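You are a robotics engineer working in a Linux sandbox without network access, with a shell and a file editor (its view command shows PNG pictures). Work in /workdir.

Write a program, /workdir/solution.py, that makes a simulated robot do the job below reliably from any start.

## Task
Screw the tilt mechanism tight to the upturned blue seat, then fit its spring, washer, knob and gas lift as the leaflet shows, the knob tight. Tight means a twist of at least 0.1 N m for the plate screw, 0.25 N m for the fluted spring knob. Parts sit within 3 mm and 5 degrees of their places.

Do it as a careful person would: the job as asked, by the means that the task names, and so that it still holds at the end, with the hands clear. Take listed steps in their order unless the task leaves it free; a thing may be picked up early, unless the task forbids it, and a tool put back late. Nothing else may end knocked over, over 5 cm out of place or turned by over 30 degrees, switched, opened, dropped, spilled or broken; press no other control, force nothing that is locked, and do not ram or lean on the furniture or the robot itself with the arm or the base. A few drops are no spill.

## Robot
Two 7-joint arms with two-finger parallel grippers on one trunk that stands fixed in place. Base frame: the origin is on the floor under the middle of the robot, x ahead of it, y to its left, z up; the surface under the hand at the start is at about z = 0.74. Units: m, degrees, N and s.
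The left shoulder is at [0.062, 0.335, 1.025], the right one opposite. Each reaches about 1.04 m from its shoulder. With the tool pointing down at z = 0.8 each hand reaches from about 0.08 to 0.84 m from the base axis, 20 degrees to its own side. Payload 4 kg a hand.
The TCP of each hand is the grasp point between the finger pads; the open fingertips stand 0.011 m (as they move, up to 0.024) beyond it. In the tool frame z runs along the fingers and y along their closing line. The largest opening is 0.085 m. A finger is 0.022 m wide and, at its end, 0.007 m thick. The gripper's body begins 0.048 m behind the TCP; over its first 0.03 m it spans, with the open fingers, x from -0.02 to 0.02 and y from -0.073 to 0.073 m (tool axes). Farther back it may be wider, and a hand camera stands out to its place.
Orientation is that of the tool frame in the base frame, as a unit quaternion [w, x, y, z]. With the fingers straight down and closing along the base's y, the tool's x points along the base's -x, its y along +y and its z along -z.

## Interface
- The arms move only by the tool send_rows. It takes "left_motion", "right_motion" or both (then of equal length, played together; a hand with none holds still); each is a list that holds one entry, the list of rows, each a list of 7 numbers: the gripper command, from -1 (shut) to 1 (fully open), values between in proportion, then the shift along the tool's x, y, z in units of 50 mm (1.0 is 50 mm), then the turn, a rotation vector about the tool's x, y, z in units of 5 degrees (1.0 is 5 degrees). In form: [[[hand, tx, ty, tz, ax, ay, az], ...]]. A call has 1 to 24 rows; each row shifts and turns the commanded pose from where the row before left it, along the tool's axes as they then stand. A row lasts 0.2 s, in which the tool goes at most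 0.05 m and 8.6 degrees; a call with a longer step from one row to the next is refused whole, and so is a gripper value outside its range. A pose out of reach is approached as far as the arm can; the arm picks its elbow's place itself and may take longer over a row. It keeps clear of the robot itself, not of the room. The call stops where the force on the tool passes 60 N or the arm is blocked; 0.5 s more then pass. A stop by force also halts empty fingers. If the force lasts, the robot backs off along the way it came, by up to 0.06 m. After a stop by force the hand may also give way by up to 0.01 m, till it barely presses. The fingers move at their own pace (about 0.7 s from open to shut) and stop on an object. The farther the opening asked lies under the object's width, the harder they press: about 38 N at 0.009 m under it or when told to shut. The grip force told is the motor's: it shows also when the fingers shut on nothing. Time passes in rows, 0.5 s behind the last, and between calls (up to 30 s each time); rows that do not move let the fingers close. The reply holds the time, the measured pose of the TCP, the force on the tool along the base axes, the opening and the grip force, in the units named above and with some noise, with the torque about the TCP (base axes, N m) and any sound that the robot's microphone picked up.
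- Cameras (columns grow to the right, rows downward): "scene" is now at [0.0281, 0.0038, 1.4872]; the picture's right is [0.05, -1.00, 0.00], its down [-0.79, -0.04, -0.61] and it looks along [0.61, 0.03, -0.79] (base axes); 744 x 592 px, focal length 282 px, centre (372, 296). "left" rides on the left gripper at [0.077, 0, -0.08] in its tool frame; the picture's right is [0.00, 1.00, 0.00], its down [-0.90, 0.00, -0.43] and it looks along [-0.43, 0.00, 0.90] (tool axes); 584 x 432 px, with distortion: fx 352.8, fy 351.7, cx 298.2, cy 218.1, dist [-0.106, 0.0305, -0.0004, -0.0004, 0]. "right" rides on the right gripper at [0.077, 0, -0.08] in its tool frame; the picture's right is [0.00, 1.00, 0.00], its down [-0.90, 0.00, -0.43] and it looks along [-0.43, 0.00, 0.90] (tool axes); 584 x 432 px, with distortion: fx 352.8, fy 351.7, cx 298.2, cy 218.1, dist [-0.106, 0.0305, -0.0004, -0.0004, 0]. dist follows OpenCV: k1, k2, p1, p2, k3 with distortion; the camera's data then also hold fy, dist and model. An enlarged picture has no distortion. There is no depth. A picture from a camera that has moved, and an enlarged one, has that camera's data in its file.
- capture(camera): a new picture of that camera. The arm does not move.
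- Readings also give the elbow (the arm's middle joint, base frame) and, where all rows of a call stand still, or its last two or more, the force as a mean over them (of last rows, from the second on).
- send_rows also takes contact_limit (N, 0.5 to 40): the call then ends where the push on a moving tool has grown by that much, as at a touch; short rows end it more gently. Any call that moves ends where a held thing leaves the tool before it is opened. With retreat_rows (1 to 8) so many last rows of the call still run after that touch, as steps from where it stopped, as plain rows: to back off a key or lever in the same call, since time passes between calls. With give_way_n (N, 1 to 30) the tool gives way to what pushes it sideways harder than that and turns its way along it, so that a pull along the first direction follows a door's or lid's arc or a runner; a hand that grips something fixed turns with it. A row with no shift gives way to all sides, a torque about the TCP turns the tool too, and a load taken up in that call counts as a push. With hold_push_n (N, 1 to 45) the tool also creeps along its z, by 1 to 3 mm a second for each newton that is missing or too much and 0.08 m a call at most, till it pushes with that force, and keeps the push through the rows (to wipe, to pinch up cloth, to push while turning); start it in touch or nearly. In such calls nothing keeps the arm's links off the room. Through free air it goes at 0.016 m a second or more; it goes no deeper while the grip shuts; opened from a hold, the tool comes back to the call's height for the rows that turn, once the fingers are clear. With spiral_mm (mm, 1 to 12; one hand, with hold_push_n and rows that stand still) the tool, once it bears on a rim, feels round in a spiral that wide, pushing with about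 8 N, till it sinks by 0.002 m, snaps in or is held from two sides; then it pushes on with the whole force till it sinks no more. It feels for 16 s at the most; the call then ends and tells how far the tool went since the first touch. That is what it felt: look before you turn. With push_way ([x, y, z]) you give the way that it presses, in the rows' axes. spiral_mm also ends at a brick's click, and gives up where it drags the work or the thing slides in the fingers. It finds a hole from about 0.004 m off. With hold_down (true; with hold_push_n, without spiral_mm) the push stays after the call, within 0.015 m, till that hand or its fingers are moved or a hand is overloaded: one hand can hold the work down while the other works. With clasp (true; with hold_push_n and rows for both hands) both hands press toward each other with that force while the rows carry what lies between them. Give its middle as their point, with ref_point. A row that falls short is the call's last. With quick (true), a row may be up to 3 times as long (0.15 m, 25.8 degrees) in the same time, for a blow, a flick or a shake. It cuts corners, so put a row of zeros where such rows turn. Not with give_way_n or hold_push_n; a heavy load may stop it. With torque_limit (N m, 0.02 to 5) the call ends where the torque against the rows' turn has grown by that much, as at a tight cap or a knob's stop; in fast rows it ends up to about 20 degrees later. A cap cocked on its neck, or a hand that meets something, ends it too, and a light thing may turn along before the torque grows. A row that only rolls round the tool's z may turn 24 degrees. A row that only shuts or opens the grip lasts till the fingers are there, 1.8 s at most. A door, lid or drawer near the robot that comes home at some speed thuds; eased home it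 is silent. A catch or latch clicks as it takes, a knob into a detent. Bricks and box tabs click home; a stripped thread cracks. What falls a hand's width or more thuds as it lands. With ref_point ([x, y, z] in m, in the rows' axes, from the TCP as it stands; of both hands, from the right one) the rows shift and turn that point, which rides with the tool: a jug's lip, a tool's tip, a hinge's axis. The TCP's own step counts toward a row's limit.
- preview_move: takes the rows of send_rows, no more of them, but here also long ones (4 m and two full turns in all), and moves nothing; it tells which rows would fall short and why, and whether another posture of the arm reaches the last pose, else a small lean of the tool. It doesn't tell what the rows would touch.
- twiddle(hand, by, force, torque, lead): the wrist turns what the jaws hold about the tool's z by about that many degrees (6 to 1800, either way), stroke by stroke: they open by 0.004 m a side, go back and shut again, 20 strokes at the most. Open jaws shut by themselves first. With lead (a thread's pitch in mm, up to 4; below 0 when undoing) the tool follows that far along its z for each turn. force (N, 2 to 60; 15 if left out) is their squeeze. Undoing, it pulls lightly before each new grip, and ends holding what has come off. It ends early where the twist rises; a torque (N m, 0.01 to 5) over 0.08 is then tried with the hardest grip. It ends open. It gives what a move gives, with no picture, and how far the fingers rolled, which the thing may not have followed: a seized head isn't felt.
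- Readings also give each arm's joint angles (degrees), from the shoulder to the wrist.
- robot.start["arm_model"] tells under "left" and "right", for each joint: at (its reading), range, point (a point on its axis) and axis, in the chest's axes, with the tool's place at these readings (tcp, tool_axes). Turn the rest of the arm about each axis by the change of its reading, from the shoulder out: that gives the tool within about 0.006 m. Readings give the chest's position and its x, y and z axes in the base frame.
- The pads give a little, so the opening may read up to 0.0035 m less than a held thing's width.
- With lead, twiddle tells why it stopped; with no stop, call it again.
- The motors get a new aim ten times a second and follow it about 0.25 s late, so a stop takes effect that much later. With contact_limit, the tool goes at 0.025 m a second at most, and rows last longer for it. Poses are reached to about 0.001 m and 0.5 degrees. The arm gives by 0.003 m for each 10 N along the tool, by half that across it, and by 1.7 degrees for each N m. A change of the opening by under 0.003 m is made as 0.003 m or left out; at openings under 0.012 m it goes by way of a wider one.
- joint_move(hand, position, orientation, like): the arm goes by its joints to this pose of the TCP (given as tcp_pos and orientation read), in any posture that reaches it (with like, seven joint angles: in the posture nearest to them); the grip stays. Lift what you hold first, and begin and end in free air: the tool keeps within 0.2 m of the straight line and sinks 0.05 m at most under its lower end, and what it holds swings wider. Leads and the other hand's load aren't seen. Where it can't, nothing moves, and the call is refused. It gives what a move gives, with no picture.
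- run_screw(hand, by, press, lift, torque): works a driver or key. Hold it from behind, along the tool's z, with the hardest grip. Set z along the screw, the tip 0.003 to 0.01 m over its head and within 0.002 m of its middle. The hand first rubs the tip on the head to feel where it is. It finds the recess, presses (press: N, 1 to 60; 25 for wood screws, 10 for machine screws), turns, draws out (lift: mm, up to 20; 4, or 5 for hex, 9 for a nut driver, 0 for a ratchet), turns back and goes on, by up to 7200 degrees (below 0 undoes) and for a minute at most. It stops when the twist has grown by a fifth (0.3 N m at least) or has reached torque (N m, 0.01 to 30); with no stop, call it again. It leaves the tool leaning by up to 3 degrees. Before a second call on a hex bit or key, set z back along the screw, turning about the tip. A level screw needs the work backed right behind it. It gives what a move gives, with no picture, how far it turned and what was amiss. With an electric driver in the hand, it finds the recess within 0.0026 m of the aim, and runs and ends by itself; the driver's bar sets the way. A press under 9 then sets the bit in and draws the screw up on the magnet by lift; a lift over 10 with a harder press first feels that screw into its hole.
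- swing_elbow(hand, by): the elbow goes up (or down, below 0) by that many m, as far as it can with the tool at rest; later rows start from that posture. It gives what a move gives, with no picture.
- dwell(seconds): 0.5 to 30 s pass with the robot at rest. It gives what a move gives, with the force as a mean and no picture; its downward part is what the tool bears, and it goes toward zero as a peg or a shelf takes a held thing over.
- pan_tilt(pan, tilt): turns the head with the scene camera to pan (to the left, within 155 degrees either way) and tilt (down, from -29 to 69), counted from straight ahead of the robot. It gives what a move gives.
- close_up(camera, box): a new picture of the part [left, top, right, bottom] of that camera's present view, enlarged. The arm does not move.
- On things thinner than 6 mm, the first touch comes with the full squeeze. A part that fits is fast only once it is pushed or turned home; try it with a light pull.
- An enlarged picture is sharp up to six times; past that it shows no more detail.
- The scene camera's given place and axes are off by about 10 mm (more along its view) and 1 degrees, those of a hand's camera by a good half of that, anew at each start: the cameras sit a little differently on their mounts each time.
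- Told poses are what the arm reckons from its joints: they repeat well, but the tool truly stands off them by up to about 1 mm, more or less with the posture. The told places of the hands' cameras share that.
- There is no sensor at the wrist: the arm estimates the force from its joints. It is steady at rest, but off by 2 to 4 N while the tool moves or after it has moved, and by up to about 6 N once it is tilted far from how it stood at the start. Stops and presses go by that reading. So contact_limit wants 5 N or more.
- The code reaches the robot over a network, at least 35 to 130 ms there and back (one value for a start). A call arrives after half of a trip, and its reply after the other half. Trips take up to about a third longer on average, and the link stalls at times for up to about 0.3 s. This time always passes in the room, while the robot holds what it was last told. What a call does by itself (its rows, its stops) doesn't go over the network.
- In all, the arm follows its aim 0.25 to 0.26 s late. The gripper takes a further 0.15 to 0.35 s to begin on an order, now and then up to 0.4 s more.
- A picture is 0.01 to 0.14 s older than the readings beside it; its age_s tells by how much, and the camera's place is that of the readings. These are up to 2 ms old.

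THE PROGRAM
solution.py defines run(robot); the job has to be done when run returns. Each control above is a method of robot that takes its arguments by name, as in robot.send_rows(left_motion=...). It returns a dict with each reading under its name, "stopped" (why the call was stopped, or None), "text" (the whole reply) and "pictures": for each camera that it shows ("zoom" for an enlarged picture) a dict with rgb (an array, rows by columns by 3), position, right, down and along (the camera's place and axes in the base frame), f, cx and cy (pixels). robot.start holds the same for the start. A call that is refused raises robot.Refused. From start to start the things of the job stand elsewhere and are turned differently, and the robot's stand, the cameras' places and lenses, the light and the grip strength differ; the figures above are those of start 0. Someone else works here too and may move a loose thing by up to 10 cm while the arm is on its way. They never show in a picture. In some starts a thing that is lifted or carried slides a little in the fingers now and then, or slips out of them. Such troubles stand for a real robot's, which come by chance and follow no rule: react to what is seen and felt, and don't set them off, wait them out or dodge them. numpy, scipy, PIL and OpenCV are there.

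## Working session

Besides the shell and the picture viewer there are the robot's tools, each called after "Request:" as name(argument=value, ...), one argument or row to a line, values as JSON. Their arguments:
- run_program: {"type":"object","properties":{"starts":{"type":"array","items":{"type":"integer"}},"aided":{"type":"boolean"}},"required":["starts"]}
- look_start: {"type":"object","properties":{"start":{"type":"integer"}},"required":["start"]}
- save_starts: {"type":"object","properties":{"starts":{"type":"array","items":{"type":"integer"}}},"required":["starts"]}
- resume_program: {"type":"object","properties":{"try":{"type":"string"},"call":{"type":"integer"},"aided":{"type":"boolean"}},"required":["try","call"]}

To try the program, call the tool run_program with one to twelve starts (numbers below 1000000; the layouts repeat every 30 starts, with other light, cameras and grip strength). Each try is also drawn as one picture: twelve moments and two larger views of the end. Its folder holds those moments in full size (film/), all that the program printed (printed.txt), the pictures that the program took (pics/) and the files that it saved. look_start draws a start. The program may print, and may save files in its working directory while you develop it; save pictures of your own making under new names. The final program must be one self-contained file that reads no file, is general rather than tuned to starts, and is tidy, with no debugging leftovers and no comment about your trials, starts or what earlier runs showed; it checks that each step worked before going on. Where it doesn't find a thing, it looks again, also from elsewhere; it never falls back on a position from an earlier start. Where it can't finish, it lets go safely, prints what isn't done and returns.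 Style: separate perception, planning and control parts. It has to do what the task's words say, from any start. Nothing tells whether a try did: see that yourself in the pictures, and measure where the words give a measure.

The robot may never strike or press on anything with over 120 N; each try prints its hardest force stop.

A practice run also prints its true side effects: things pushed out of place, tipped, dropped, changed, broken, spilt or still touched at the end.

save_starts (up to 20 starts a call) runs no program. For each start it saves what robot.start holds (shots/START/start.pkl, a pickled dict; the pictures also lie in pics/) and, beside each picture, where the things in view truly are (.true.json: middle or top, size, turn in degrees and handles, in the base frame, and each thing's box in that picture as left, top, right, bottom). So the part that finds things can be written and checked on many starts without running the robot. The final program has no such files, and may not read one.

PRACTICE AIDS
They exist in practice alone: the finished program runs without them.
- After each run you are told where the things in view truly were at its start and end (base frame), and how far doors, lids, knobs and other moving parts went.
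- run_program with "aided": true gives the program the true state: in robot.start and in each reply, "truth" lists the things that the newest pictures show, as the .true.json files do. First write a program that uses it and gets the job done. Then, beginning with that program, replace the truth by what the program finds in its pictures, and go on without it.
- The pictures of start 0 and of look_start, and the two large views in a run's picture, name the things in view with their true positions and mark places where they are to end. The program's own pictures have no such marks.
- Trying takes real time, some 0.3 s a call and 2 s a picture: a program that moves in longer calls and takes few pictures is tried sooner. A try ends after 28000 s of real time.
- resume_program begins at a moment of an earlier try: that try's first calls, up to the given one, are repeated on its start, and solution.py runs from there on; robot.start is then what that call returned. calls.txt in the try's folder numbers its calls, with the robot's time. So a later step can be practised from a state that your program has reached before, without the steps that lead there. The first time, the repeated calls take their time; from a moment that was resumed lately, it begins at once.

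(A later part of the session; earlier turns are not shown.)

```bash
    def survey(self, point, distance, offsets, shots, **options):
        """Views from a few stands round a point; shots lists the (point, half) to take at each."""
        if self.arm.opening < WIDEST - 3 * MM and not self.load:
            self.arm.jaws(WIDEST)
        poses = self.reach.stands(self.obstacles, self.cloud, self.arm.mount, point, distance,
                                  offsets, **options)
        self.travel(poses[0], poses[1:])
        return self._shoot(poses, shots)

    def _shoot(self, poses, shots):
        views = []
        for pose in poses:
            if self.arm.pose.gap(pose)[0] > 2 * MM:
                self.arm.move(pose, pace=0.6)
            views += [self.arm.look(*shot) for shot in shots]
        return views

    def glimpse(self, point, radius, tool, then=()):
        """Two views of a place from near a tool pose, with the fingers and their load left out."""
        load = moved(grown(self.load.kind.shape, MM), self.held) if self.load else NOTHING
        carried = joined(*finger_shapes(self.arm.opening), load)
        points = point + np.array(circle(radius, 1.5 * MM, 6))
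        poses = self.reach.glimpses(self.obstacles, self.cloud, self.arm.mount, carried, points, tool)
        self.travel(poses[0], [poses[1], tool, *then])
        views = self._shoot(poses, [(point, radius + 0.022)])
        return [view.without(moved(load, pose)) for view, pose in zip(views, poses)]

    def check_load(self):
        """Looks how the load now sits in the fingers."""
        kind, tool = self.load.kind, self.arm.pose
        if not self.holding:
            raise Failure(f"the {kind.name} has left the fingers")
        pose = tool @ self.held
        middle = level([0, 0], min(self.grip.pivot[2], kind.length) / 2)
        view = self.arm.look(pose(middle), middle[2] + kind.width / 2 + 0.008)
        pose, merit = find_held(view, kind, pose, self.grip.pivot)
        if merit > 0.2:
            self.held = tool.inverse() @ pose

    # ---- Taking and leaving ----

    def take(self, thing, grip, tool):
        """Closes in from where the hand stands, and grips."""
        arm = self.arm
        thing.sure = False
        thing.tries += 1
        self.grip = grip
        arm.jaws(grip.opening)
        way = tool.p - arm.pose.p
        if norm(way) > 0.03:
            arm.move(tool.shifted(-0.025 * unit(way)), pace=0.4)
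        arm.move(tool.shifted(-0.012 * unit(way)), pace=0.3, within=0.5 * MM)
        if arm.feel(tool.p - arm.pose.p, 9, 0.02) and arm.pose.gap(tool)[0] > 3 * MM:
            raise Failure(f"something is in the way of the fingers at the {thing.kind.name}")
        arm.jaws(max(grip.width - 0.014, 0))
        self.load, self.source = thing, arm.pose
        self.held = grip.tool.inverse()
        if not self.holding:
            raise Failure(f"the {thing.kind.name} was missed")

    def tool_for(self, foot):
        """The tool pose near the present one that has the load upright with its foot there."""
        return Pose(foot, (self.arm.pose @ self.held).levelled().R) @ self.held.inverse()

    @property
    def foot(self):
        return (self.arm.pose @ self.held).p

    def lower(self, z, speed=0.015):
        """Lowers the load's foot to a height, or till it rests; returns the height reached."""
        for limit in (5.5, 7.0):
            if self.foot[2] - z < MM or not self.arm.feel((z - self.foot[2]) * UP, limit, speed):
                break
        if not self.holding:
            raise Failure(f"the {self.load.kind.name} has left the fingers")
        return self.foot[2]

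    def insert(self, mouth, depth, enough, hops):
        """Feels for a way in round the mouth; tells whether the foot went in far enough."""
        level_z = mouth[2]
        for hop in hops:
            self.arm.shift(max(level_z + 2.5 * MM - self.foot[2], 0) * UP, pace=0.2)
            self.arm.move(self.tool_for(level(mouth + hop, level_z + 2.5 * MM)), pace=0.25,
                          within=0.3 * MM)
            reached = self.lower(mouth[2] - depth)
            if reached < mouth[2] - enough:
                return True
            level_z = min(reached, mouth[2])
        self.arm.shift((mouth[2] + 0.012 - self.foot[2]) * UP, pace=0.2)
        return False

    def release(self):
        """Opens the jaws and draws the hand off."""
        if self.load:
            self.load.pose = self.arm.pose @ self.held
        self.load = None
        self.arm.jaws(self.grip.opening)
        tall = self.grip in (DRIVER_GRIP, LIFT_GRIP)
        away = -0.07 * unit(level(self.arm.pose.axis, 0)) + 0.02 * UP if tall else 0.035 * UP
        self.arm.shift(away, pace=0.35, within=5 * MM)

    def set_down(self, tool):
        """Carries the load to a tool pose, lowers it till it rests, and lets go."""
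        high = 0.075 if self.load.kind is DRIVER else 0.05 if self.load.kind is GAS_LIFT else 0.012
        self.travel(tool.shifted(high * UP), [tool])
        self.arm.move(tool.shifted(high * UP), within=0.4 * MM)
        self.lower((tool @ self.held).p[2] - 0.003, 0.02)
        self.release()

    def recover(self):
        """After a mishap: puts back what is still held, and draws the hand off."""
        if self.holding:
            try:
                self.arm.shift(0.02 * UP, pace=0.3, within=5 * MM)
                return self.set_down(self.source)
            except Failure:
                if self.holding:
                    self.lower(TABLE, 0.025)
        if self.grip and room(self.world.obstacles(), self.cloud, self.arm.pose) < 0.01 or self.load:
            self.release()
E
cat > src/f_job.py <<'E'


# ======================================================================================
# The job
# ======================================================================================

BOARD_TOP, SEAT_TOP = TABLE + 0.009, TABLE + 0.055
LOOSE_PARTS = {SCREW: 4, SPRING: 1, WASHER: 1, KNOB: 1}
# For each kind, the least score by colour worth a closer look, and the least evidence of edges.
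CONVINCING = {SCREW: (0.3, 0.36), SPRING: (0.3, 0.45), WASHER: (0.2, 0.55), KNOB: (0.4, 0.45)}
# Heights in the mechanism's frame at which the feet of the parts come to rest on the stud.
ON_STUD = {SPRING: 0.028, WASHER: 0.0695, KNOB: 0.0835}
SCREW_LOOSE, SCREW_TIGHT, KNOB_TIGHT, LIFT_HOME = -0.012, -0.017, 0.076, 0.028


class Job:
    """The steps of the leaflet, each of which checks its own result."""

    def __init__(self, robot):
        self.link, self.world = Link(robot), World()
        self.workers = {side: Worker(Arm(self.link, side, robot.start["arm_model"][side]), self.world)
                        for side in ("left", "right")}
        self.reaches = {side: worker.reach for side, worker in self.workers.items()}
        self.seat = self.mechanism = self.board = self.driver = self.lift = None
        self.screws, self.driven, self.last_seen = {}, set(), {}

    def use(self, side):
        """That arm's worker, with the other arm out of the way."""
        for other, worker in self.workers.items():
            if other != side:
                worker.park()
        return self.workers[side]

    def nearest(self, point):
        def effort(worker):
            return norm(point - worker.arm.kinematics.shoulder) + 0.1 * worker.parked
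        return self.use(min(self.workers.values(), key=effort).arm.side)

    def insist(self, step, *arguments, times=5):
        """Does a step, and does it again after each mishap."""
        for left in reversed(range(times)):
            try:
                return step(*arguments)
            except Failure as failure:
                print(f"Mishap: {failure}.")
                for worker in self.workers.values():
                    worker.recover()
                if not left:
                    raise

    # ---- Getting to know the table ----

    def get_ready(self):
        for worker in self.workers.values():
            calibrated = worker.arm.calibrate()
            worker.arm.jaws(WIDEST)
            worker.park()
            if not (calibrated or worker.arm.calibrate()):
                raise Failure(f"the {worker.arm.side} camera does not show the fingers")

    def look_round(self):
        view = self.link.overview(np.array(lattice((0.42, 0.95), (-0.6, 0.68), (TABLE, 1.0))))
        self.world.things.clear()

        def spot(kind, centre, half_y, yaws=(0,)):
            places = grid(centre, 0.24, half_y, 0.006)
            pose, score = likely_poses([view], kind, places, [turn(UP, yaw) for yaw in yaws])[0]
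            if score < 0.35:
                raise Failure(f"the {kind.name} is not to be seen")
            return self.world.add(kind, pose)

        self.seat = spot(SEAT, np.array([0.68, 0.05, SEAT_TOP]), 0.4)
        left, right = (level(self.seat.pose.p + side * 0.4 * Y, BOARD_TOP) for side in (1, -1))
        self.mechanism = spot(MECHANISM, left, 0.24, range(-30, 31, 10))
        self.lift = spot(GAS_LIFT, left, 0.24)
        self.board = spot(PARTS_BOARD, right, 0.24, (-8, 0, 8))
        self.driver = spot(DRIVER, right - 0.003 * UP, 0.24)

    def locate(self, side, thing, distance, yaw, outline=None, **options):
        """Finds one of the large things from above or in front, and again if it was far off."""
        kind, worker = thing.kind, self.use(side)
        for half in (0.07, 0.07, 0.13, 0.07):
            views = worker.survey(thing.middle, distance, [(0.05, 0.02), (-0.05, 0.02)], [()], **options)
            pose, merit = find_level(views, kind, thing.pose, half, yaw, outline)
            if merit > 0.42:
                shift, thing.pose = norm(pose.p - thing.pose.p), pose
                if shift < 0.05:
                    thing.sure = True
                    return
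            else:
                distance += 0.04
        raise Failure(f"the {kind.name} was not found")

    def locate_standing(self, side, thing):
        holder = 0.066 if thing.kind is DRIVER else 0.042
        self.locate(side, thing, 0.28, 10 * (thing.kind is DRIVER), above(thing.kind, holder),
                    pitches=(40, 30, 20))

    def map_table(self):
        rough = self.seat.pose.p
        self.locate("left", self.seat, 0.35, 10)
        for thing in self.world.things[1:]:
            thing.pose = thing.pose.shifted(self.seat.pose.p - rough)
        self.locate_standing("left", self.lift)
        self.locate("left", self.mechanism, 0.33, 20)
        self.locate_standing("right", self.driver)
        self.locate("right", self.board, 0.3, 15)
        for thing in (self.seat, self.lift, self.mechanism, self.driver):
            self.world.surround(thing)

    # ---- The small parts ----

    def loose(self, kind):
        return [thing for thing in self.world.all(kind) if not thing.fitted]

    def examine(self, kind, point, slack=0.008):
        """Looks closely for a small thing near a point and notes it in the world."""
        size = kind.radius + slack
        spread = 0.04 + kind.radius
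        views = self.nearest(point).survey(
            point, 0.13 + 2.5 * kind.radius, [(spread, -0.01), (0, spread), (-spread, -0.01)],
            [(point, size + 0.014)])
        floor = self.world.ground(point + np.array(circle(size + 0.005, 0))).min()
        pose, merit = find_round(views, kind, point, [slack, slack, 0.012], floor)
        known = [norm(pose(kind.middle) - thing.middle) for thing in self.world.all(kind)]
        if merit > CONVINCING[kind][1] and min(known, default=1.0) > 0.005:
            self.world.add(kind, pose).sure = True

    def search(self, wanted, near, farthest):
        """Scans the table outward from a point till all that is wanted has been found."""
        stands = grid(near, 0.42, 1.1, 0.14).reshape(-1, 3)
        local = self.seat.pose.inverse()(stands)
        stands = stands[(np.abs(local[:, 0] + 0.04) < 0.2) & (np.abs(local[:, 1] + 0.05) < 0.6)]
        tried = {kind: [] for kind in wanted}
        for stand in sorted(stands[norm(stands - near) < farthest], key=lambda s: norm(s - near)):
            if all(len(self.loose(kind)) >= count for kind, count in wanted.items()):
                return
            stand[2] = min(self.world.ground(stand), SEAT_TOP)
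            tiles = [(stand + [x, y, 0], 0.056) for x, y, _ in lattice((-0.045, 0.045), (-0.06, 0.06), [0])]
            try:
                views = self.nearest(stand).survey(stand + 0.02 * UP, 0.23, [(0, 0.015)], tiles)
            except Failure:
                continue
            places = grid(stand, 0.09, 0.12, 0.003)
            places[..., 2] = self.world.ground(places)
            for kind in sorted(wanted, key=lambda kind: -kind.radius):
                for point in self.sightings(views, kind, places):
                    others = joined(*(t.shape for t in self.world.things if t.kind in LOOSE_PARTS))
                    if (len(self.loose(kind)) < wanted[kind] and distance(others, point) > 0.004
                            and all(norm(point - other) > 0.008 for other in tried[kind])):
                        tried[kind].append(point)
                        self.examine(kind, point)

    @staticmethod
    def sightings(views, kind, places):
        lowered = places - (kind is SCREW) * 0.007 * UP
        found = likely_poses(views, kind, lowered, [np.eye(3)], 3 * LOOSE_PARTS[kind])
        return [pose(kind.middle) for pose, score in found if score > CONVINCING[kind][0]]

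    def at_hand(self, kind):
        """The loose things of a kind, looked for anew where they may have moved."""
        for thing in self.loose(kind):
            if not thing.sure:
                self.world.things.remove(thing)
                self.last_seen[kind], before = thing.middle, self.loose(kind)
                self.examine(kind, level(thing.middle, self.world.ground(thing.middle) + kind.width / 2))
                if self.loose(kind) == before:
                    self.search({kind: len(before) + 1}, self.last_seen[kind], 0.22)
                for found in self.loose(kind)[len(before):]:
                    found.tries = thing.tries
        if not self.loose(kind):
            self.search({kind: 1}, self.last_seen.get(kind, self.board.pose.p), 1.2)
        if not self.loose(kind):
            raise Failure(f"no {kind.name} was found")
        return self.loose(kind)

    def pick(self, worker, plan):
        """Takes a small thing as planned, after a last look whether it is still there."""
        thing, hover = plan.thing, plan.take.shifted(0.035 * UP)
        worker.arm.jaws(max(plan.grip.opening, 0.04))
        worker.travel(hover, plan.path)
        view = worker.arm.look(thing.middle, thing.kind.radius + 0.015)
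        pose, merit = find_near([view], thing.kind.outline, thing.pose, [3, 3, 0.5], 0.8)
        if thing.tries % 3 == 0 and (merit < 0.2 or norm(pose.p - thing.pose.p) > 3.5 * MM):
            thing.sure = False
            thing.tries += 1
            raise Failure(f"the {thing.kind.name} is not where it was")
        worker.take(thing, plan.grip, plan.take)
        worker.arm.shift(0.02 * UP, pace=0.25)

    def fetch(self, kind, goal, rise):
        """Has one of the arms hold a thing ready for the goal; returns its worker and its plan."""
        for _ in range(8):
            side, plan, final = plan_fitting(self.reaches, self.world, self.at_hand(kind), goal, rise)
            worker = self.use(side)
            self.pick(worker, plan)
            if final:
                return worker, plan
            worker.set_down(plan.leave)
        raise Failure(f"the {kind.name} does not come to lie well")

    def fit_into(self, worker, tool, mouth, radius, outline, depth, enough):
        """Brings the load's foot into, or over, something of the mechanism whose mouth is given."""
        mechanism = self.mechanism.pose
        hover = tool.shifted((mechanism(mouth)[2] + 0.014 - (tool @ worker.held).p[2]) * UP)
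        for hops in (worker.HOPS[:1], worker.HOPS[:7], worker.HOPS):
            views = worker.glimpse(mechanism(mouth), radius, hover, [tool])
            pose, merit = find_near(views, outline, mechanism, [5, 5, 1.6], 0.8)
            target = (pose if merit > 0.3 else mechanism)(mouth)
            worker.check_load()
            goal = worker.tool_for(target - enough * UP)
            if room(worker.obstacles, laden_cloud(worker.grip.width), goal) < -2 * MM:
                raise Failure(f"the {worker.load.kind.name} has turned in the fingers")
            worker.travel(worker.tool_for(target + 0.012 * UP), [goal])
            if worker.insert(target, depth, enough, hops):
                return
        raise Failure(f"the {worker.load.kind.name} does not go in")

    # ---- The mechanism ----

    def measure(self, thing, outline):
        """Measures the seat or the mechanism, always from the same place over its holes."""
        worker, grip = self.use("left"), MECHANISM_GRIP
        worker.arm.jaws(WIDEST)
        pose = thing.pose
        worker.travel(pose @ grip.tool.shifted([0, 0.04, 0.12]), [pose @ grip.tool])
        views = [worker.arm.look(pose(hole), 0.035) for hole in HOLES]
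        for half in (0.012, 0.003):
            poses = [pose.turned(turn(UP, a), pose.p) for a in np.linspace(-350, 350, 13) * half]
            pose = try_poses(views, outline, poses, box_offsets([half, half, 0], MM), MM)[0]
        pose, share = fit_pose(views, outline, pose, [3, 3, 2, 0.3, 0.3, 1], [2, 1, 0.6, 0.4])
        thing.sure = share > 0.5
        if not thing.sure:
            raise Failure(f"the {thing.kind.name} is not where it was")
        thing.pose = pose.levelled()

    def mount_mechanism(self):
        worker, grip, mechanism, seat = self.use("left"), MECHANISM_GRIP, self.mechanism, self.seat
        if not mechanism.sure:
            mechanism.pose.p[2] = max(BOARD_TOP, height_at(seat.shape, mechanism.pose.p))
            self.locate("left", mechanism, 0.33, 40)
        if not seat.fitted:
            self.measure(seat, SEAT.outline)
        for tolerance in (0.5, 0.5, 0.5, 0.6, 0.8, 1.0):
            self.measure(mechanism, MECHANISM.outline)
            if norm((mechanism.pose(HOLES) - seat.pose(HOLES))[:, :2]).max() < tolerance * MM:
                mechanism.pose.p[2] = seat.pose.p[2] = SEAT_TOP
                return
            take, leave = mechanism.pose @ grip.tool, seat.pose @ grip.tool
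            worker.travel(take.shifted(0.09 * UP), [take, leave.shifted(0.03 * UP), leave])
            worker.take(mechanism, grip, take)
            worker.held = worker.arm.pose.inverse() @ mechanism.pose
            seat.fitted = True
            worker.arm.shift(0.012 * UP, pace=0.15, within=5 * MM)
            worker.set_down(seat.pose @ worker.held.inverse())
            mechanism.pose = mechanism.pose.levelled()
        raise Failure("the mechanism's holes do not meet the seat's")

    # ---- The screws ----

    def screw_height(self, index):
        """How high the tip of the screw in a hole is, in the mechanism's frame; None if empty."""
        foot = Pose(self.mechanism.pose(HOLES[index] + (SCREW_LOOSE + SCREW_TIGHT) / 2 * UP))
        head = foot(SCREW.length * UP)
        views = self.nearest(head).survey(head, 0.15, [(0.045, 0), (-0.045, 0)], [(head, 0.025)])
        pose, merit = find_near(views, head_edges, foot, [4, 4, 7], 0.7)
        return pose.p[2] - self.mechanism.pose.p[2] if merit > 0.4 else None

    def place_screw(self, index):
        hole = HOLES[index]
        worker, plan = self.fetch(SCREW, Pose(self.mechanism.pose(hole - 0.004 * UP)), 0.022)
        self.fit_into(worker, plan.leave, hole + PLATE_THICKNESS * UP, 0.005,
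                      lambda eye: hole_edges(eye, hole), 0.013, 0.0055)
        worker.release()
        height = self.screw_height(index)
        if height is None or height > SCREW_LOOSE + 0.006:
            raise Failure("the screw does not stand in its hole")
        plan.thing.pose = Pose(self.mechanism.pose(hole + SCREW_LOOSE * UP))
        plan.thing.fitted, self.screws[index] = True, plan.thing

    def take_standing(self, side, thing, grip, turns):
        """Takes the driver or the gas lift from the side and draws it out of its holder."""
        worker = self.use(side)
        self.locate_standing(side, thing)
        poses = [thing.pose @ Pose(R=turn(UP, a)) for a in turns]
        tool = plan_turn(worker.reach, self.world.obstacles(thing), grip, thing.pose, 0.08, poses)
        worker.arm.jaws(grip.opening)
        before = tool.shifted(-0.07 * unit(level(tool.axis, 0)))
        worker.travel(before, [tool, tool.shifted(0.1 * UP)])
        outline = above(thing.kind, 0.066)
        pose, merit = find_near([worker.arm.look()], outline, thing.pose, [5, 5, 0.5], 1.5)
        if merit < 0.3:
            raise Failure(f"the {thing.kind.name} is not where it was")
        worker.take(thing, grip, tool.shifted(pose.p - thing.pose.p))
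        worker.arm.shift(0.08 * UP, pace=0.25, within=5 * MM)
        return worker

    def drive_screw(self, index):
        worker, screw = self.workers["right"], self.screws[index]
        if not worker.holding:
            self.take_standing("right", self.driver, DRIVER_GRIP, [0])
        head = screw.pose(SCREW.length * UP)
        tool = plan_turn(worker.reach, worker.obstacles, DRIVER_GRIP, Pose(head), 0.03)
        for hop in worker.HOPS[:1] + worker.HOPS[:7]:
            views = worker.glimpse(head, 0.006, tool.shifted(0.016 * UP), [tool])
            pose, merit = find_near(views, head_edges, screw.pose, [5, 5, 4], 0.7)
            aim = (pose if merit > 0.3 else screw.pose)(SCREW.length * UP) + hop
            worker.check_load()
            worker.travel(worker.tool_for(aim + 0.012 * UP))
            worker.arm.move(worker.tool_for(aim + 0.003 * UP), pace=0.25, within=0.3 * MM)
            worker.arm.feel(-0.014 * UP, 5, 0.006)
            clicked = any("click" in worker.arm.press(10, 2)["text"] for _ in range(7))
            worker.arm.shift(0.022 * UP, pace=0.25, within=8 * MM)
            if clicked:
                screw.pose = Pose(self.mechanism.pose(HOLES[index] + SCREW_TIGHT * UP))
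                return
        raise Failure("the driver does not tighten the screw")

    def return_driver(self):
        worker = self.workers["right"]
        if worker.holding:
            worker.travel(worker.source.shifted(0.085 * UP), [worker.source])
            worker.check_load()
            home = (worker.source @ DRIVER_GRIP.tool.inverse()).p
            if not worker.insert(home + 0.064 * UP, 0.067, 0.055, worker.HOPS):
                raise Failure("the driver does not go back into its block")
            worker.release()

    def fasten_mechanism(self):
        for index in (0, 2, 1, 3):
            self.insist(self.place_screw, index, times=8)
        for index in (0, 3, 1, 2):
            self.insist(self.drive_screw, index, times=3)
        self.insist(self.return_driver, times=2)

    # ---- Spring, washer, knob and gas lift ----

    def put_on_stud(self, kind):
        goal = Pose(self.mechanism.pose(level(STUD_TOP, ON_STUD[kind])))
        depth = STUD_TOP[2] - ON_STUD[kind]
        worker, plan = self.fetch(kind, goal, depth + 0.014)
        self.fit_into(worker, plan.leave, STUD_TOP, 0.004, stud_edges, depth + 0.004, depth - 0.005)
        worker.release()
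        plan.thing.pose, plan.thing.fitted = goal, True

    def tighten_knob(self):
        knob = self.world.all(KNOB)[0]
        side, grip, stroke = plan_stroke(self.reaches, self.world.obstacles(knob), knob.pose.p)
        worker = self.use(side)
        arm = worker.arm
        arm.jaws(grip.opening)
        views = worker.glimpse(knob.pose(KNOB.length * UP), 0.012, stroke[0].shifted(0.035 * UP), stroke)
        pose, merit = find_near(views, KNOB.outline, knob.pose, [4, 4, 6], 1.0)
        stroke = [tool.shifted(pose.p - knob.pose.p) for tool in stroke]
        worker.travel(stroke[0].shifted(0.035 * UP), stroke)
        worker.grip, turned = grip, 0
        while turned < 3600:
            sunk = min(turned / 360 * 1.25 * MM, ON_STUD[KNOB] - KNOB_TIGHT)
            poses = [tool.shifted(-sunk * UP) for tool in stroke]
            arm.move(poses[0], pace=0.4, within=0.5 * MM)
            arm.jaws(grip.width - 0.012)
            arm.send(arm.rows(poses[1:], 0.8) + [arm.row()] * 3)
            torque = arm.read("wrist_torque")[2]
            turned += 30 * (len(poses) - 1)
            arm.jaws(grip.opening)
            if abs(torque) > 0.6:
                return worker.release()
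            arm.move(*poses[::-1], pace=1.0)
        raise Failure("the knob does not come tight")

    def fit_lift(self):
        worker = self.take_standing("left", self.lift, LIFT_GRIP, range(-45, 46, 15))
        goal = Pose(self.mechanism.pose(level(SOCKET_TOP, LIFT_HOME)))
        tool = plan_turn(worker.reach, worker.obstacles, LIFT_GRIP, goal, 0.05)
        self.fit_into(worker, tool, SOCKET_TOP, 0.016, socket_edges, 0.033, 0.022)
        worker.arm.press(25, 2)
        worker.release()
        self.lift.fitted = True

    def steps(self):
        insist = self.insist
        return [
            ("finding the parts", lambda: [insist(step, times=3) for step in (
                self.get_ready, self.look_round, self.map_table)]),
            ("putting the mechanism on the seat", lambda: insist(self.mount_mechanism)),
            ("finding the small parts", lambda: insist(self.search, LOOSE_PARTS, self.board.pose.p, 0.3)),
            ("screwing the mechanism tight", self.fasten_mechanism),
            ("fitting the spring", lambda: insist(self.put_on_stud, SPRING)),
            ("fitting the washer", lambda: insist(self.put_on_stud, WASHER)),
            ("fitting the knob", lambda: insist(self.put_on_stud, KNOB)),
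            ("tightening the knob", lambda: insist(self.tighten_knob, times=3)),
            ("fitting the gas lift", lambda: insist(self.fit_lift))]

    def stand_clear(self):
        for worker in self.workers.values():
            for action in (worker.recover, worker.park):
                try:
                    action()
                except Failure as failure:
                    print(f"While drawing back: {failure}.")


def run(robot):
    job = Job(robot)
    steps = job.steps()
    try:
        while steps:
            steps[0][1]()
            print(f"Done: {steps.pop(0)[0]}.")
    except Failure as failure:
        print(f"Gave up: {failure}. Not done: {'; '.join(name for name, _ in steps)}.")
    finally:
        job.stand_clear()
E
cat > dev/hook.py <<'E'

# ---------------- dev hook ----------------
import pickle,time,traceback,sys,os,builtins
np.set_printoptions(precision=4,suppress=True,linewidth=200)
OUT=open('out.txt','w');NV=[0];LINK=[None];JOB=[None];TR={}
def P(*a): builtins.print('%d'%getattr(LINK[0],'n',0),*a,file=OUT,flush=True)
def print(*a):
    P('##',*a,'t=%d'%LINK[0].readings['time_s'])
    if str(a[0]).startswith('Done'): snap(a[0])
    else: builtins.print(*a)
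def mm(v): return '['+' '.join('%.1f'%x for x in np.ravel(v)*1000)+']'
def extra(o):
    return [l[:160] for l in o['text'].split('\n') if l.strip() and not l.startswith(('time_s','left_','right_','chest','head pan','left joints','right joints'))]
_call=Link.call
def call(s,control,**k):
    LINK[0]=s;s.n=getattr(s,'n',0)+1
    try: o=_call(s,control,**k)
    except Failure as e: P('  refused',str(e)[:200]);raise
    if o.get('truth'):
        s.truth=o['truth']
    if control=='preview_move':
        if 'would fall short' in str(o): P('  preview',str(o['text'])[:150].replace('\n',' '))
    elif control not in('close_up','capture'):
        e=[x for x in extra(o) if 'heard' in x or 'stop' not in x.lower()[:12]]
        if control=='joint_move': P('  joint_move',k['hand'])
        if (o['stopped'] and not 'contact_limit' in k) or any('heard' in x for x in e) or (o['stopped'] and 'left the' in o['stopped']): P('  ',control,str(o['stopped'])[:150],[x for x in e if 'heard' in x])
    return o
Link.call=call
NAMES={'seat':'blue task seat','tilt mechanism':'small tilt mechanism','parts board':'knob board','electric driver':'electric cross screwdriver','gas lift':'short gas lift','screw':'plate screw','spring':'tilt spring','washer':'spring washer','knob':'fluted spring knob'}
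def true(name): return [t for t in getattr(LINK[0],'truth',None) or [] if t['name']==NAMES.get(name,name)]
def vs(kind,pose):
    c=pose(kind.middle+(0.04*X if kind is MECHANISM else 0));T=true(kind.name)
    if not T: return 'no truth'
    t=min(T,key=lambda t:norm(c-t['centre']));return 'err %s tilt %.0f/%s'%(mm(c-t['centre']),pose.tilt,t.get('tilt'))
def keep(view,tag,**k):
    NV[0]+=1;s=LINK[0];view.name=NV[0]
    pickle.dump(dict(png=cv2.imencode('.png',view.rgb.astype(np.uint8))[1],f=view.f,cx=view.centre[0]+.5,cy=view.centre[1]+.5,p=view.pose.p,R=view.pose.R,tag=tag,n=s.n,truth=getattr(s,'truth',None),
      readings={a:b for a,b in s.readings.items() if a not in('pictures','truth','text','arm_model')},**k),open(f'v{NV[0]:03d}.pkl','wb'))
    return view
_look=Arm.look
def look(s,point=None,half=0.05):
    f=sys._getframe(1)
    while f.f_code.co_name in('_shoot','<listcomp>','survey','wrapped'): f=f.f_back
    return keep(_look(s,point,half),s.side[0]+' '+f.f_code.co_name,mount=(s.mount.p,s.mount.R),point=point)
Arm.look=look
def spy(owner,name,after=None,before=None):
    f=owner[name] if isinstance(owner,dict) else getattr(owner,name)
    def wrapped(*a,**k):
        if before: before(*a,**k)
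        r=f(*a,**k)
        if after: after(r,*a,**k)
        return r
    if isinstance(owner,dict): owner[name]=wrapped
    else: setattr(owner,name,wrapped)
G=globals();FITS=[]
def vn(views): return 'v%d-%d'%(views[0].name,views[-1].name)
def fit(views,outline,pose,guess=None):
    for v in views: FITS.append((v.name,placed(outline(pose.inverse()(v.eye)),pose)[:,:3].astype(np.float32),guess and (guess.p,guess.R),(pose.p,pose.R)))
    pickle.dump(FITS,open('fits.pkl','wb'))
def pitch_of(t): return round(np.degrees(np.arcsin(-t.R[2,0])))
spy(G,'find_mount',lambda r,*a:P('mount',mm(r[0].p-MOUNT.p),'%.2f'%r[1]))
spy(G,'find_level',lambda r,V,k,g,h,y,o=None:(fit(V,o or k.outline,r[0],g),P('level',k.name,vn(V),mm(r[0].p),'%.1f'%r[0].yaw,'q %.2f'%r[1],vs(k,r[0]))))
spy(G,'find_round',lambda r,V,k,m,*a:(fit(V,k.outline,r[0],Pose(m)),P('round',k.name,vn(V),mm(r[0](k.middle)),'from',mm(m-r[0](k.middle)),'q %.2f'%r[1],vs(k,r[0]))))
spy(G,'find_near',lambda r,V,o,p,*a:(fit(V,o,r[0],p),P(' near',sys._getframe(2).f_code.co_name,vn(V),mm(r[0].p-p.p),'q %.2f'%r[1])))
spy(G,'find_held',lambda r,v,k,p,pv:(fit([v],k.outline,r[0],p),P(' held',k.name,vn([v]),'foot',mm(r[0].p-p.p),'turn %.1f'%angle(r[0].axis,p.axis),'q %.2f'%r[1],vs(k,r[0]))))
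spy(G,'plan_fitting',lambda r,*a:P('plan',r[0],r[1].thing.kind.name,mm(r[1].thing.middle),'final' if r[2] else 'rest','cost %.1f'%r[1].cost,pitch_of(r[1].take),pitch_of(r[1].leave),'w',mm(r[1].grip.width)))
spy(Worker,'take',lambda r,s,t,g,tool:P(' took',t.kind.name,'op',mm(s.arm.opening),'off',mm(s.arm.pose.p-tool.p),'F',s.arm.force))
spy(Worker,'lower',lambda r,s,z,*a:P('  lower to',mm(z),'foot',mm(s.foot),'F',s.arm.force))
spy(Job,'measure',lambda r,s,t,o:P('measure',t.kind.name,'v%d'%NV[0],mm(t.pose.p),'%.2f'%t.pose.yaw,vs(t.kind,t.pose)))
spy(Job,'screw_height',lambda r,s,i:P('screw',i,r and mm(r)))
spy(Job,'__init__',lambda r,s,robot:(JOB.__setitem__(0,s),LINK.__setitem__(0,s.link)))
def snap(tag):
    j=JOB[0];K={k.name:k for k in G.values() if isinstance(k,Kind)};I=j.world.things.index
    pickle.dump(dict(n=j.link.n,things=[(t.kind.name,t.pose.p,t.pose.R,t.sure,t.fitted,t.tries) for t in j.world.things],fixtures=j.world.fixtures,screws={i:I(t) for i,t in j.screws.items()},
        arms={s:(w.arm.mount.p,w.arm.mount.R,w.parked,w.arm.asked) for s,w in j.workers.items()},left=LEFT[0]),open('snap%d.pkl'%j.link.n,'wb'))
LEFT=[None];RESUME=None
_steps=Job.steps
def steps(j):
    S=_steps(j)
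    if RESUME:
        d=pickle.load(open(RESUME[0],'rb'));K={k.name:k for k in G.values() if isinstance(k,Kind)}
        for n,p,R,a,b,c in d['things']: t=j.world.add(K[n],Pose(p,R));t.sure,t.fitted,t.tries=a,b,c
        j.seat,j.mechanism,j.lift,j.board,j.driver=j.world.things[:5];j.world.fixtures=d['fixtures'];j.screws={i:j.world.things[k] for i,k in d['screws'].items()}
        for s,(p,R,pk,ask) in d['arms'].items(): w=j.workers[s];w.arm.mount=Pose(p,R);w.parked=pk;w.arm.asked=ask
        S=S[RESUME[1]:];j.link.n=d['n']
    return S[:STOP[0]]
STOP=[None];Job.steps=steps
_run=run
def run(robot):
    try: _run(robot)
    except Exception: P(traceback.format_exc());raise
E
sed -i 's/        picture = self.robot.start\["pictures"\]\["scene"\]/        picture = self.call("capture", camera="scene")["pictures"]["scene"]/' src/d_control.py
./build.sh dev/hook.py
```

```text
2222 solution.py
```

Request:
run_program(
  starts=[22],
  aided=true,
)

```text
start 22: the program ran to its end; ended at 30 s after 25 calls; force stops 0; side effects: none; picture: runs/024_start22/film.png
truly, at the start (base frame, m): blue task seat middle [0.648, 0.034, 0.767], turned -90.0 degrees; small tilt mechanism middle [0.608, 0.367, 0.798], turned -90.0 degrees; tilt spring middle [0.568, -0.231, 0.77], turned -90.0 degrees; spring washer middle [0.568, -0.351, 0.762], turned -90.0 degrees; short gas lift middle [0.753, 0.314, 0.871], turned -90.0 degrees; plate screw middle [0.503, -0.225, 0.761], turned -90.0 degrees; plate screw middle [0.542, -0.3, 0.753], turned 132.0 degrees; plate screw middle [0.647, -0.405, 0.744], turned 25.0 degrees; plate screw middle [0.503, -0.357, 0.761], turned -90.0 degrees; fluted spring knob middle [0.633, -0.291, 0.771], turned -90.0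 degrees; electric cross screwdriver middle [0.756, -0.248, 0.899], turned -90.0 degrees; knob board middle [0.578, -0.291, 0.753], turned -90.0 degrees; cross screwdriver middle [0.757, -0.334, 0.841], turned -90.0 degrees; way bar (green end pushed in: it drives in; red: o middle [0.752, -0.248, 0.848], slid to 0.005 (shut -0.005, open 0.005); electric cross screwdriver shaft middle [0.757, -0.248, 0.795], turned to -0.1 degrees (shut 0.0, open 360.0); tool block middle [0.757, -0.291, 0.775], turned -90.0 degrees
truly, at the end (base frame, m): blue task seat middle [0.648, 0.034, 0.767], turned -90.0 degrees; small tilt mechanism middle [0.608, 0.367, 0.798], turned -90.0 degrees; tilt spring middle [0.568, -0.231, 0.77], turned -90.0 degrees; spring washer middle [0.568, -0.351, 0.762], turned -90.0 degrees; short gas lift middle [0.753, 0.314, 0.871], turned -90.0 degrees; plate screw middle [0.503, -0.225, 0.761], turned -90.0 degrees; plate screw middle [0.542, -0.3, 0.753], turned 132.0 degrees; plate screw middle [0.503, -0.357, 0.761], turned -90.0 degrees; fluted spring knob middle [0.633, -0.291, 0.771], turned -90.0 degrees
truly, parts that move: way bar (green end pushed in: it drives in; red: o slides from -5 (shut) to 5 (open) mm: 5 at the start, 5 to 5 on the way, 5 at the end; electric cross screwdriver shaft turns from 0 (shut) to 360 (open) degrees: -0.1 at the start, -0.1 to -0.1 on the way, -0.1 at the end
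Mishap: there is no place to look from.
Mishap: there is no place to look from.
Mishap: there is no place to look from.
Gave up: there is no place to look from. Not done: finding the parts; putting the mechanism on the seat; finding the small parts; screwing the mechanism tight; fitting the spring; fitting the washer; fitting the knob; tightening the knob; fitting the gas lift.
```

```bash
cd /workdir && cat runs/024_start22/out.txt | head -50; wc -l src/*.py dev/hook.py; cat dev/o.sh; cat build.sh
```

```text
6 mount [3.3 -0.5 5.7] 0.90
17 mount [-0.1 -2.2 -1.0] 0.98
25 ## Mishap: there is no place to look from. t=29
25 ## Mishap: there is no place to look from. t=29
25 ## Mishap: there is no place to look from. t=29
25 ## Gave up: there is no place to look from. Not done: finding the parts; putting the mechanism on the seat; finding the small parts; screwing the mechanism tight; fitting the spring; fitting the washer; fitting the knob; tightening the knob; fitting the gas lift. t=29
   212 src/a1_geometry.py
    31 src/a2_shapes.py
   242 src/b1_view.py
    44 src/b2_calibrate.py
   183 src/b3_models.py
   189 src/b4_find.py
    93 src/c1_kin.py
   177 src/c2_world.py
   183 src/c3_grips.py
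   172 src/d_control.py
   192 src/e_worker.py
   413 src/f_job.py
    91 dev/hook.py
  2222 total
#!/bin/bash
cat /workdir/runs/$1*/out.txt | sed -E "s/stopped in row [0-9]* \((right|left) hand\): the force on the tool changed by as much as was asked[^\"]*/TOUCH/g; s/'size': \[[^]]*\], //g; s/'name': //g; s/'foot_top_z'/ft/g" | cut -c1-${2:-260}
#!/bin/bash
# usage: build.sh [extra files...]
cd /workdir; cat src/[a-z]*.py "$@" > solution.py; python3 -m py_compile solution.py && wc -l solution.py
```

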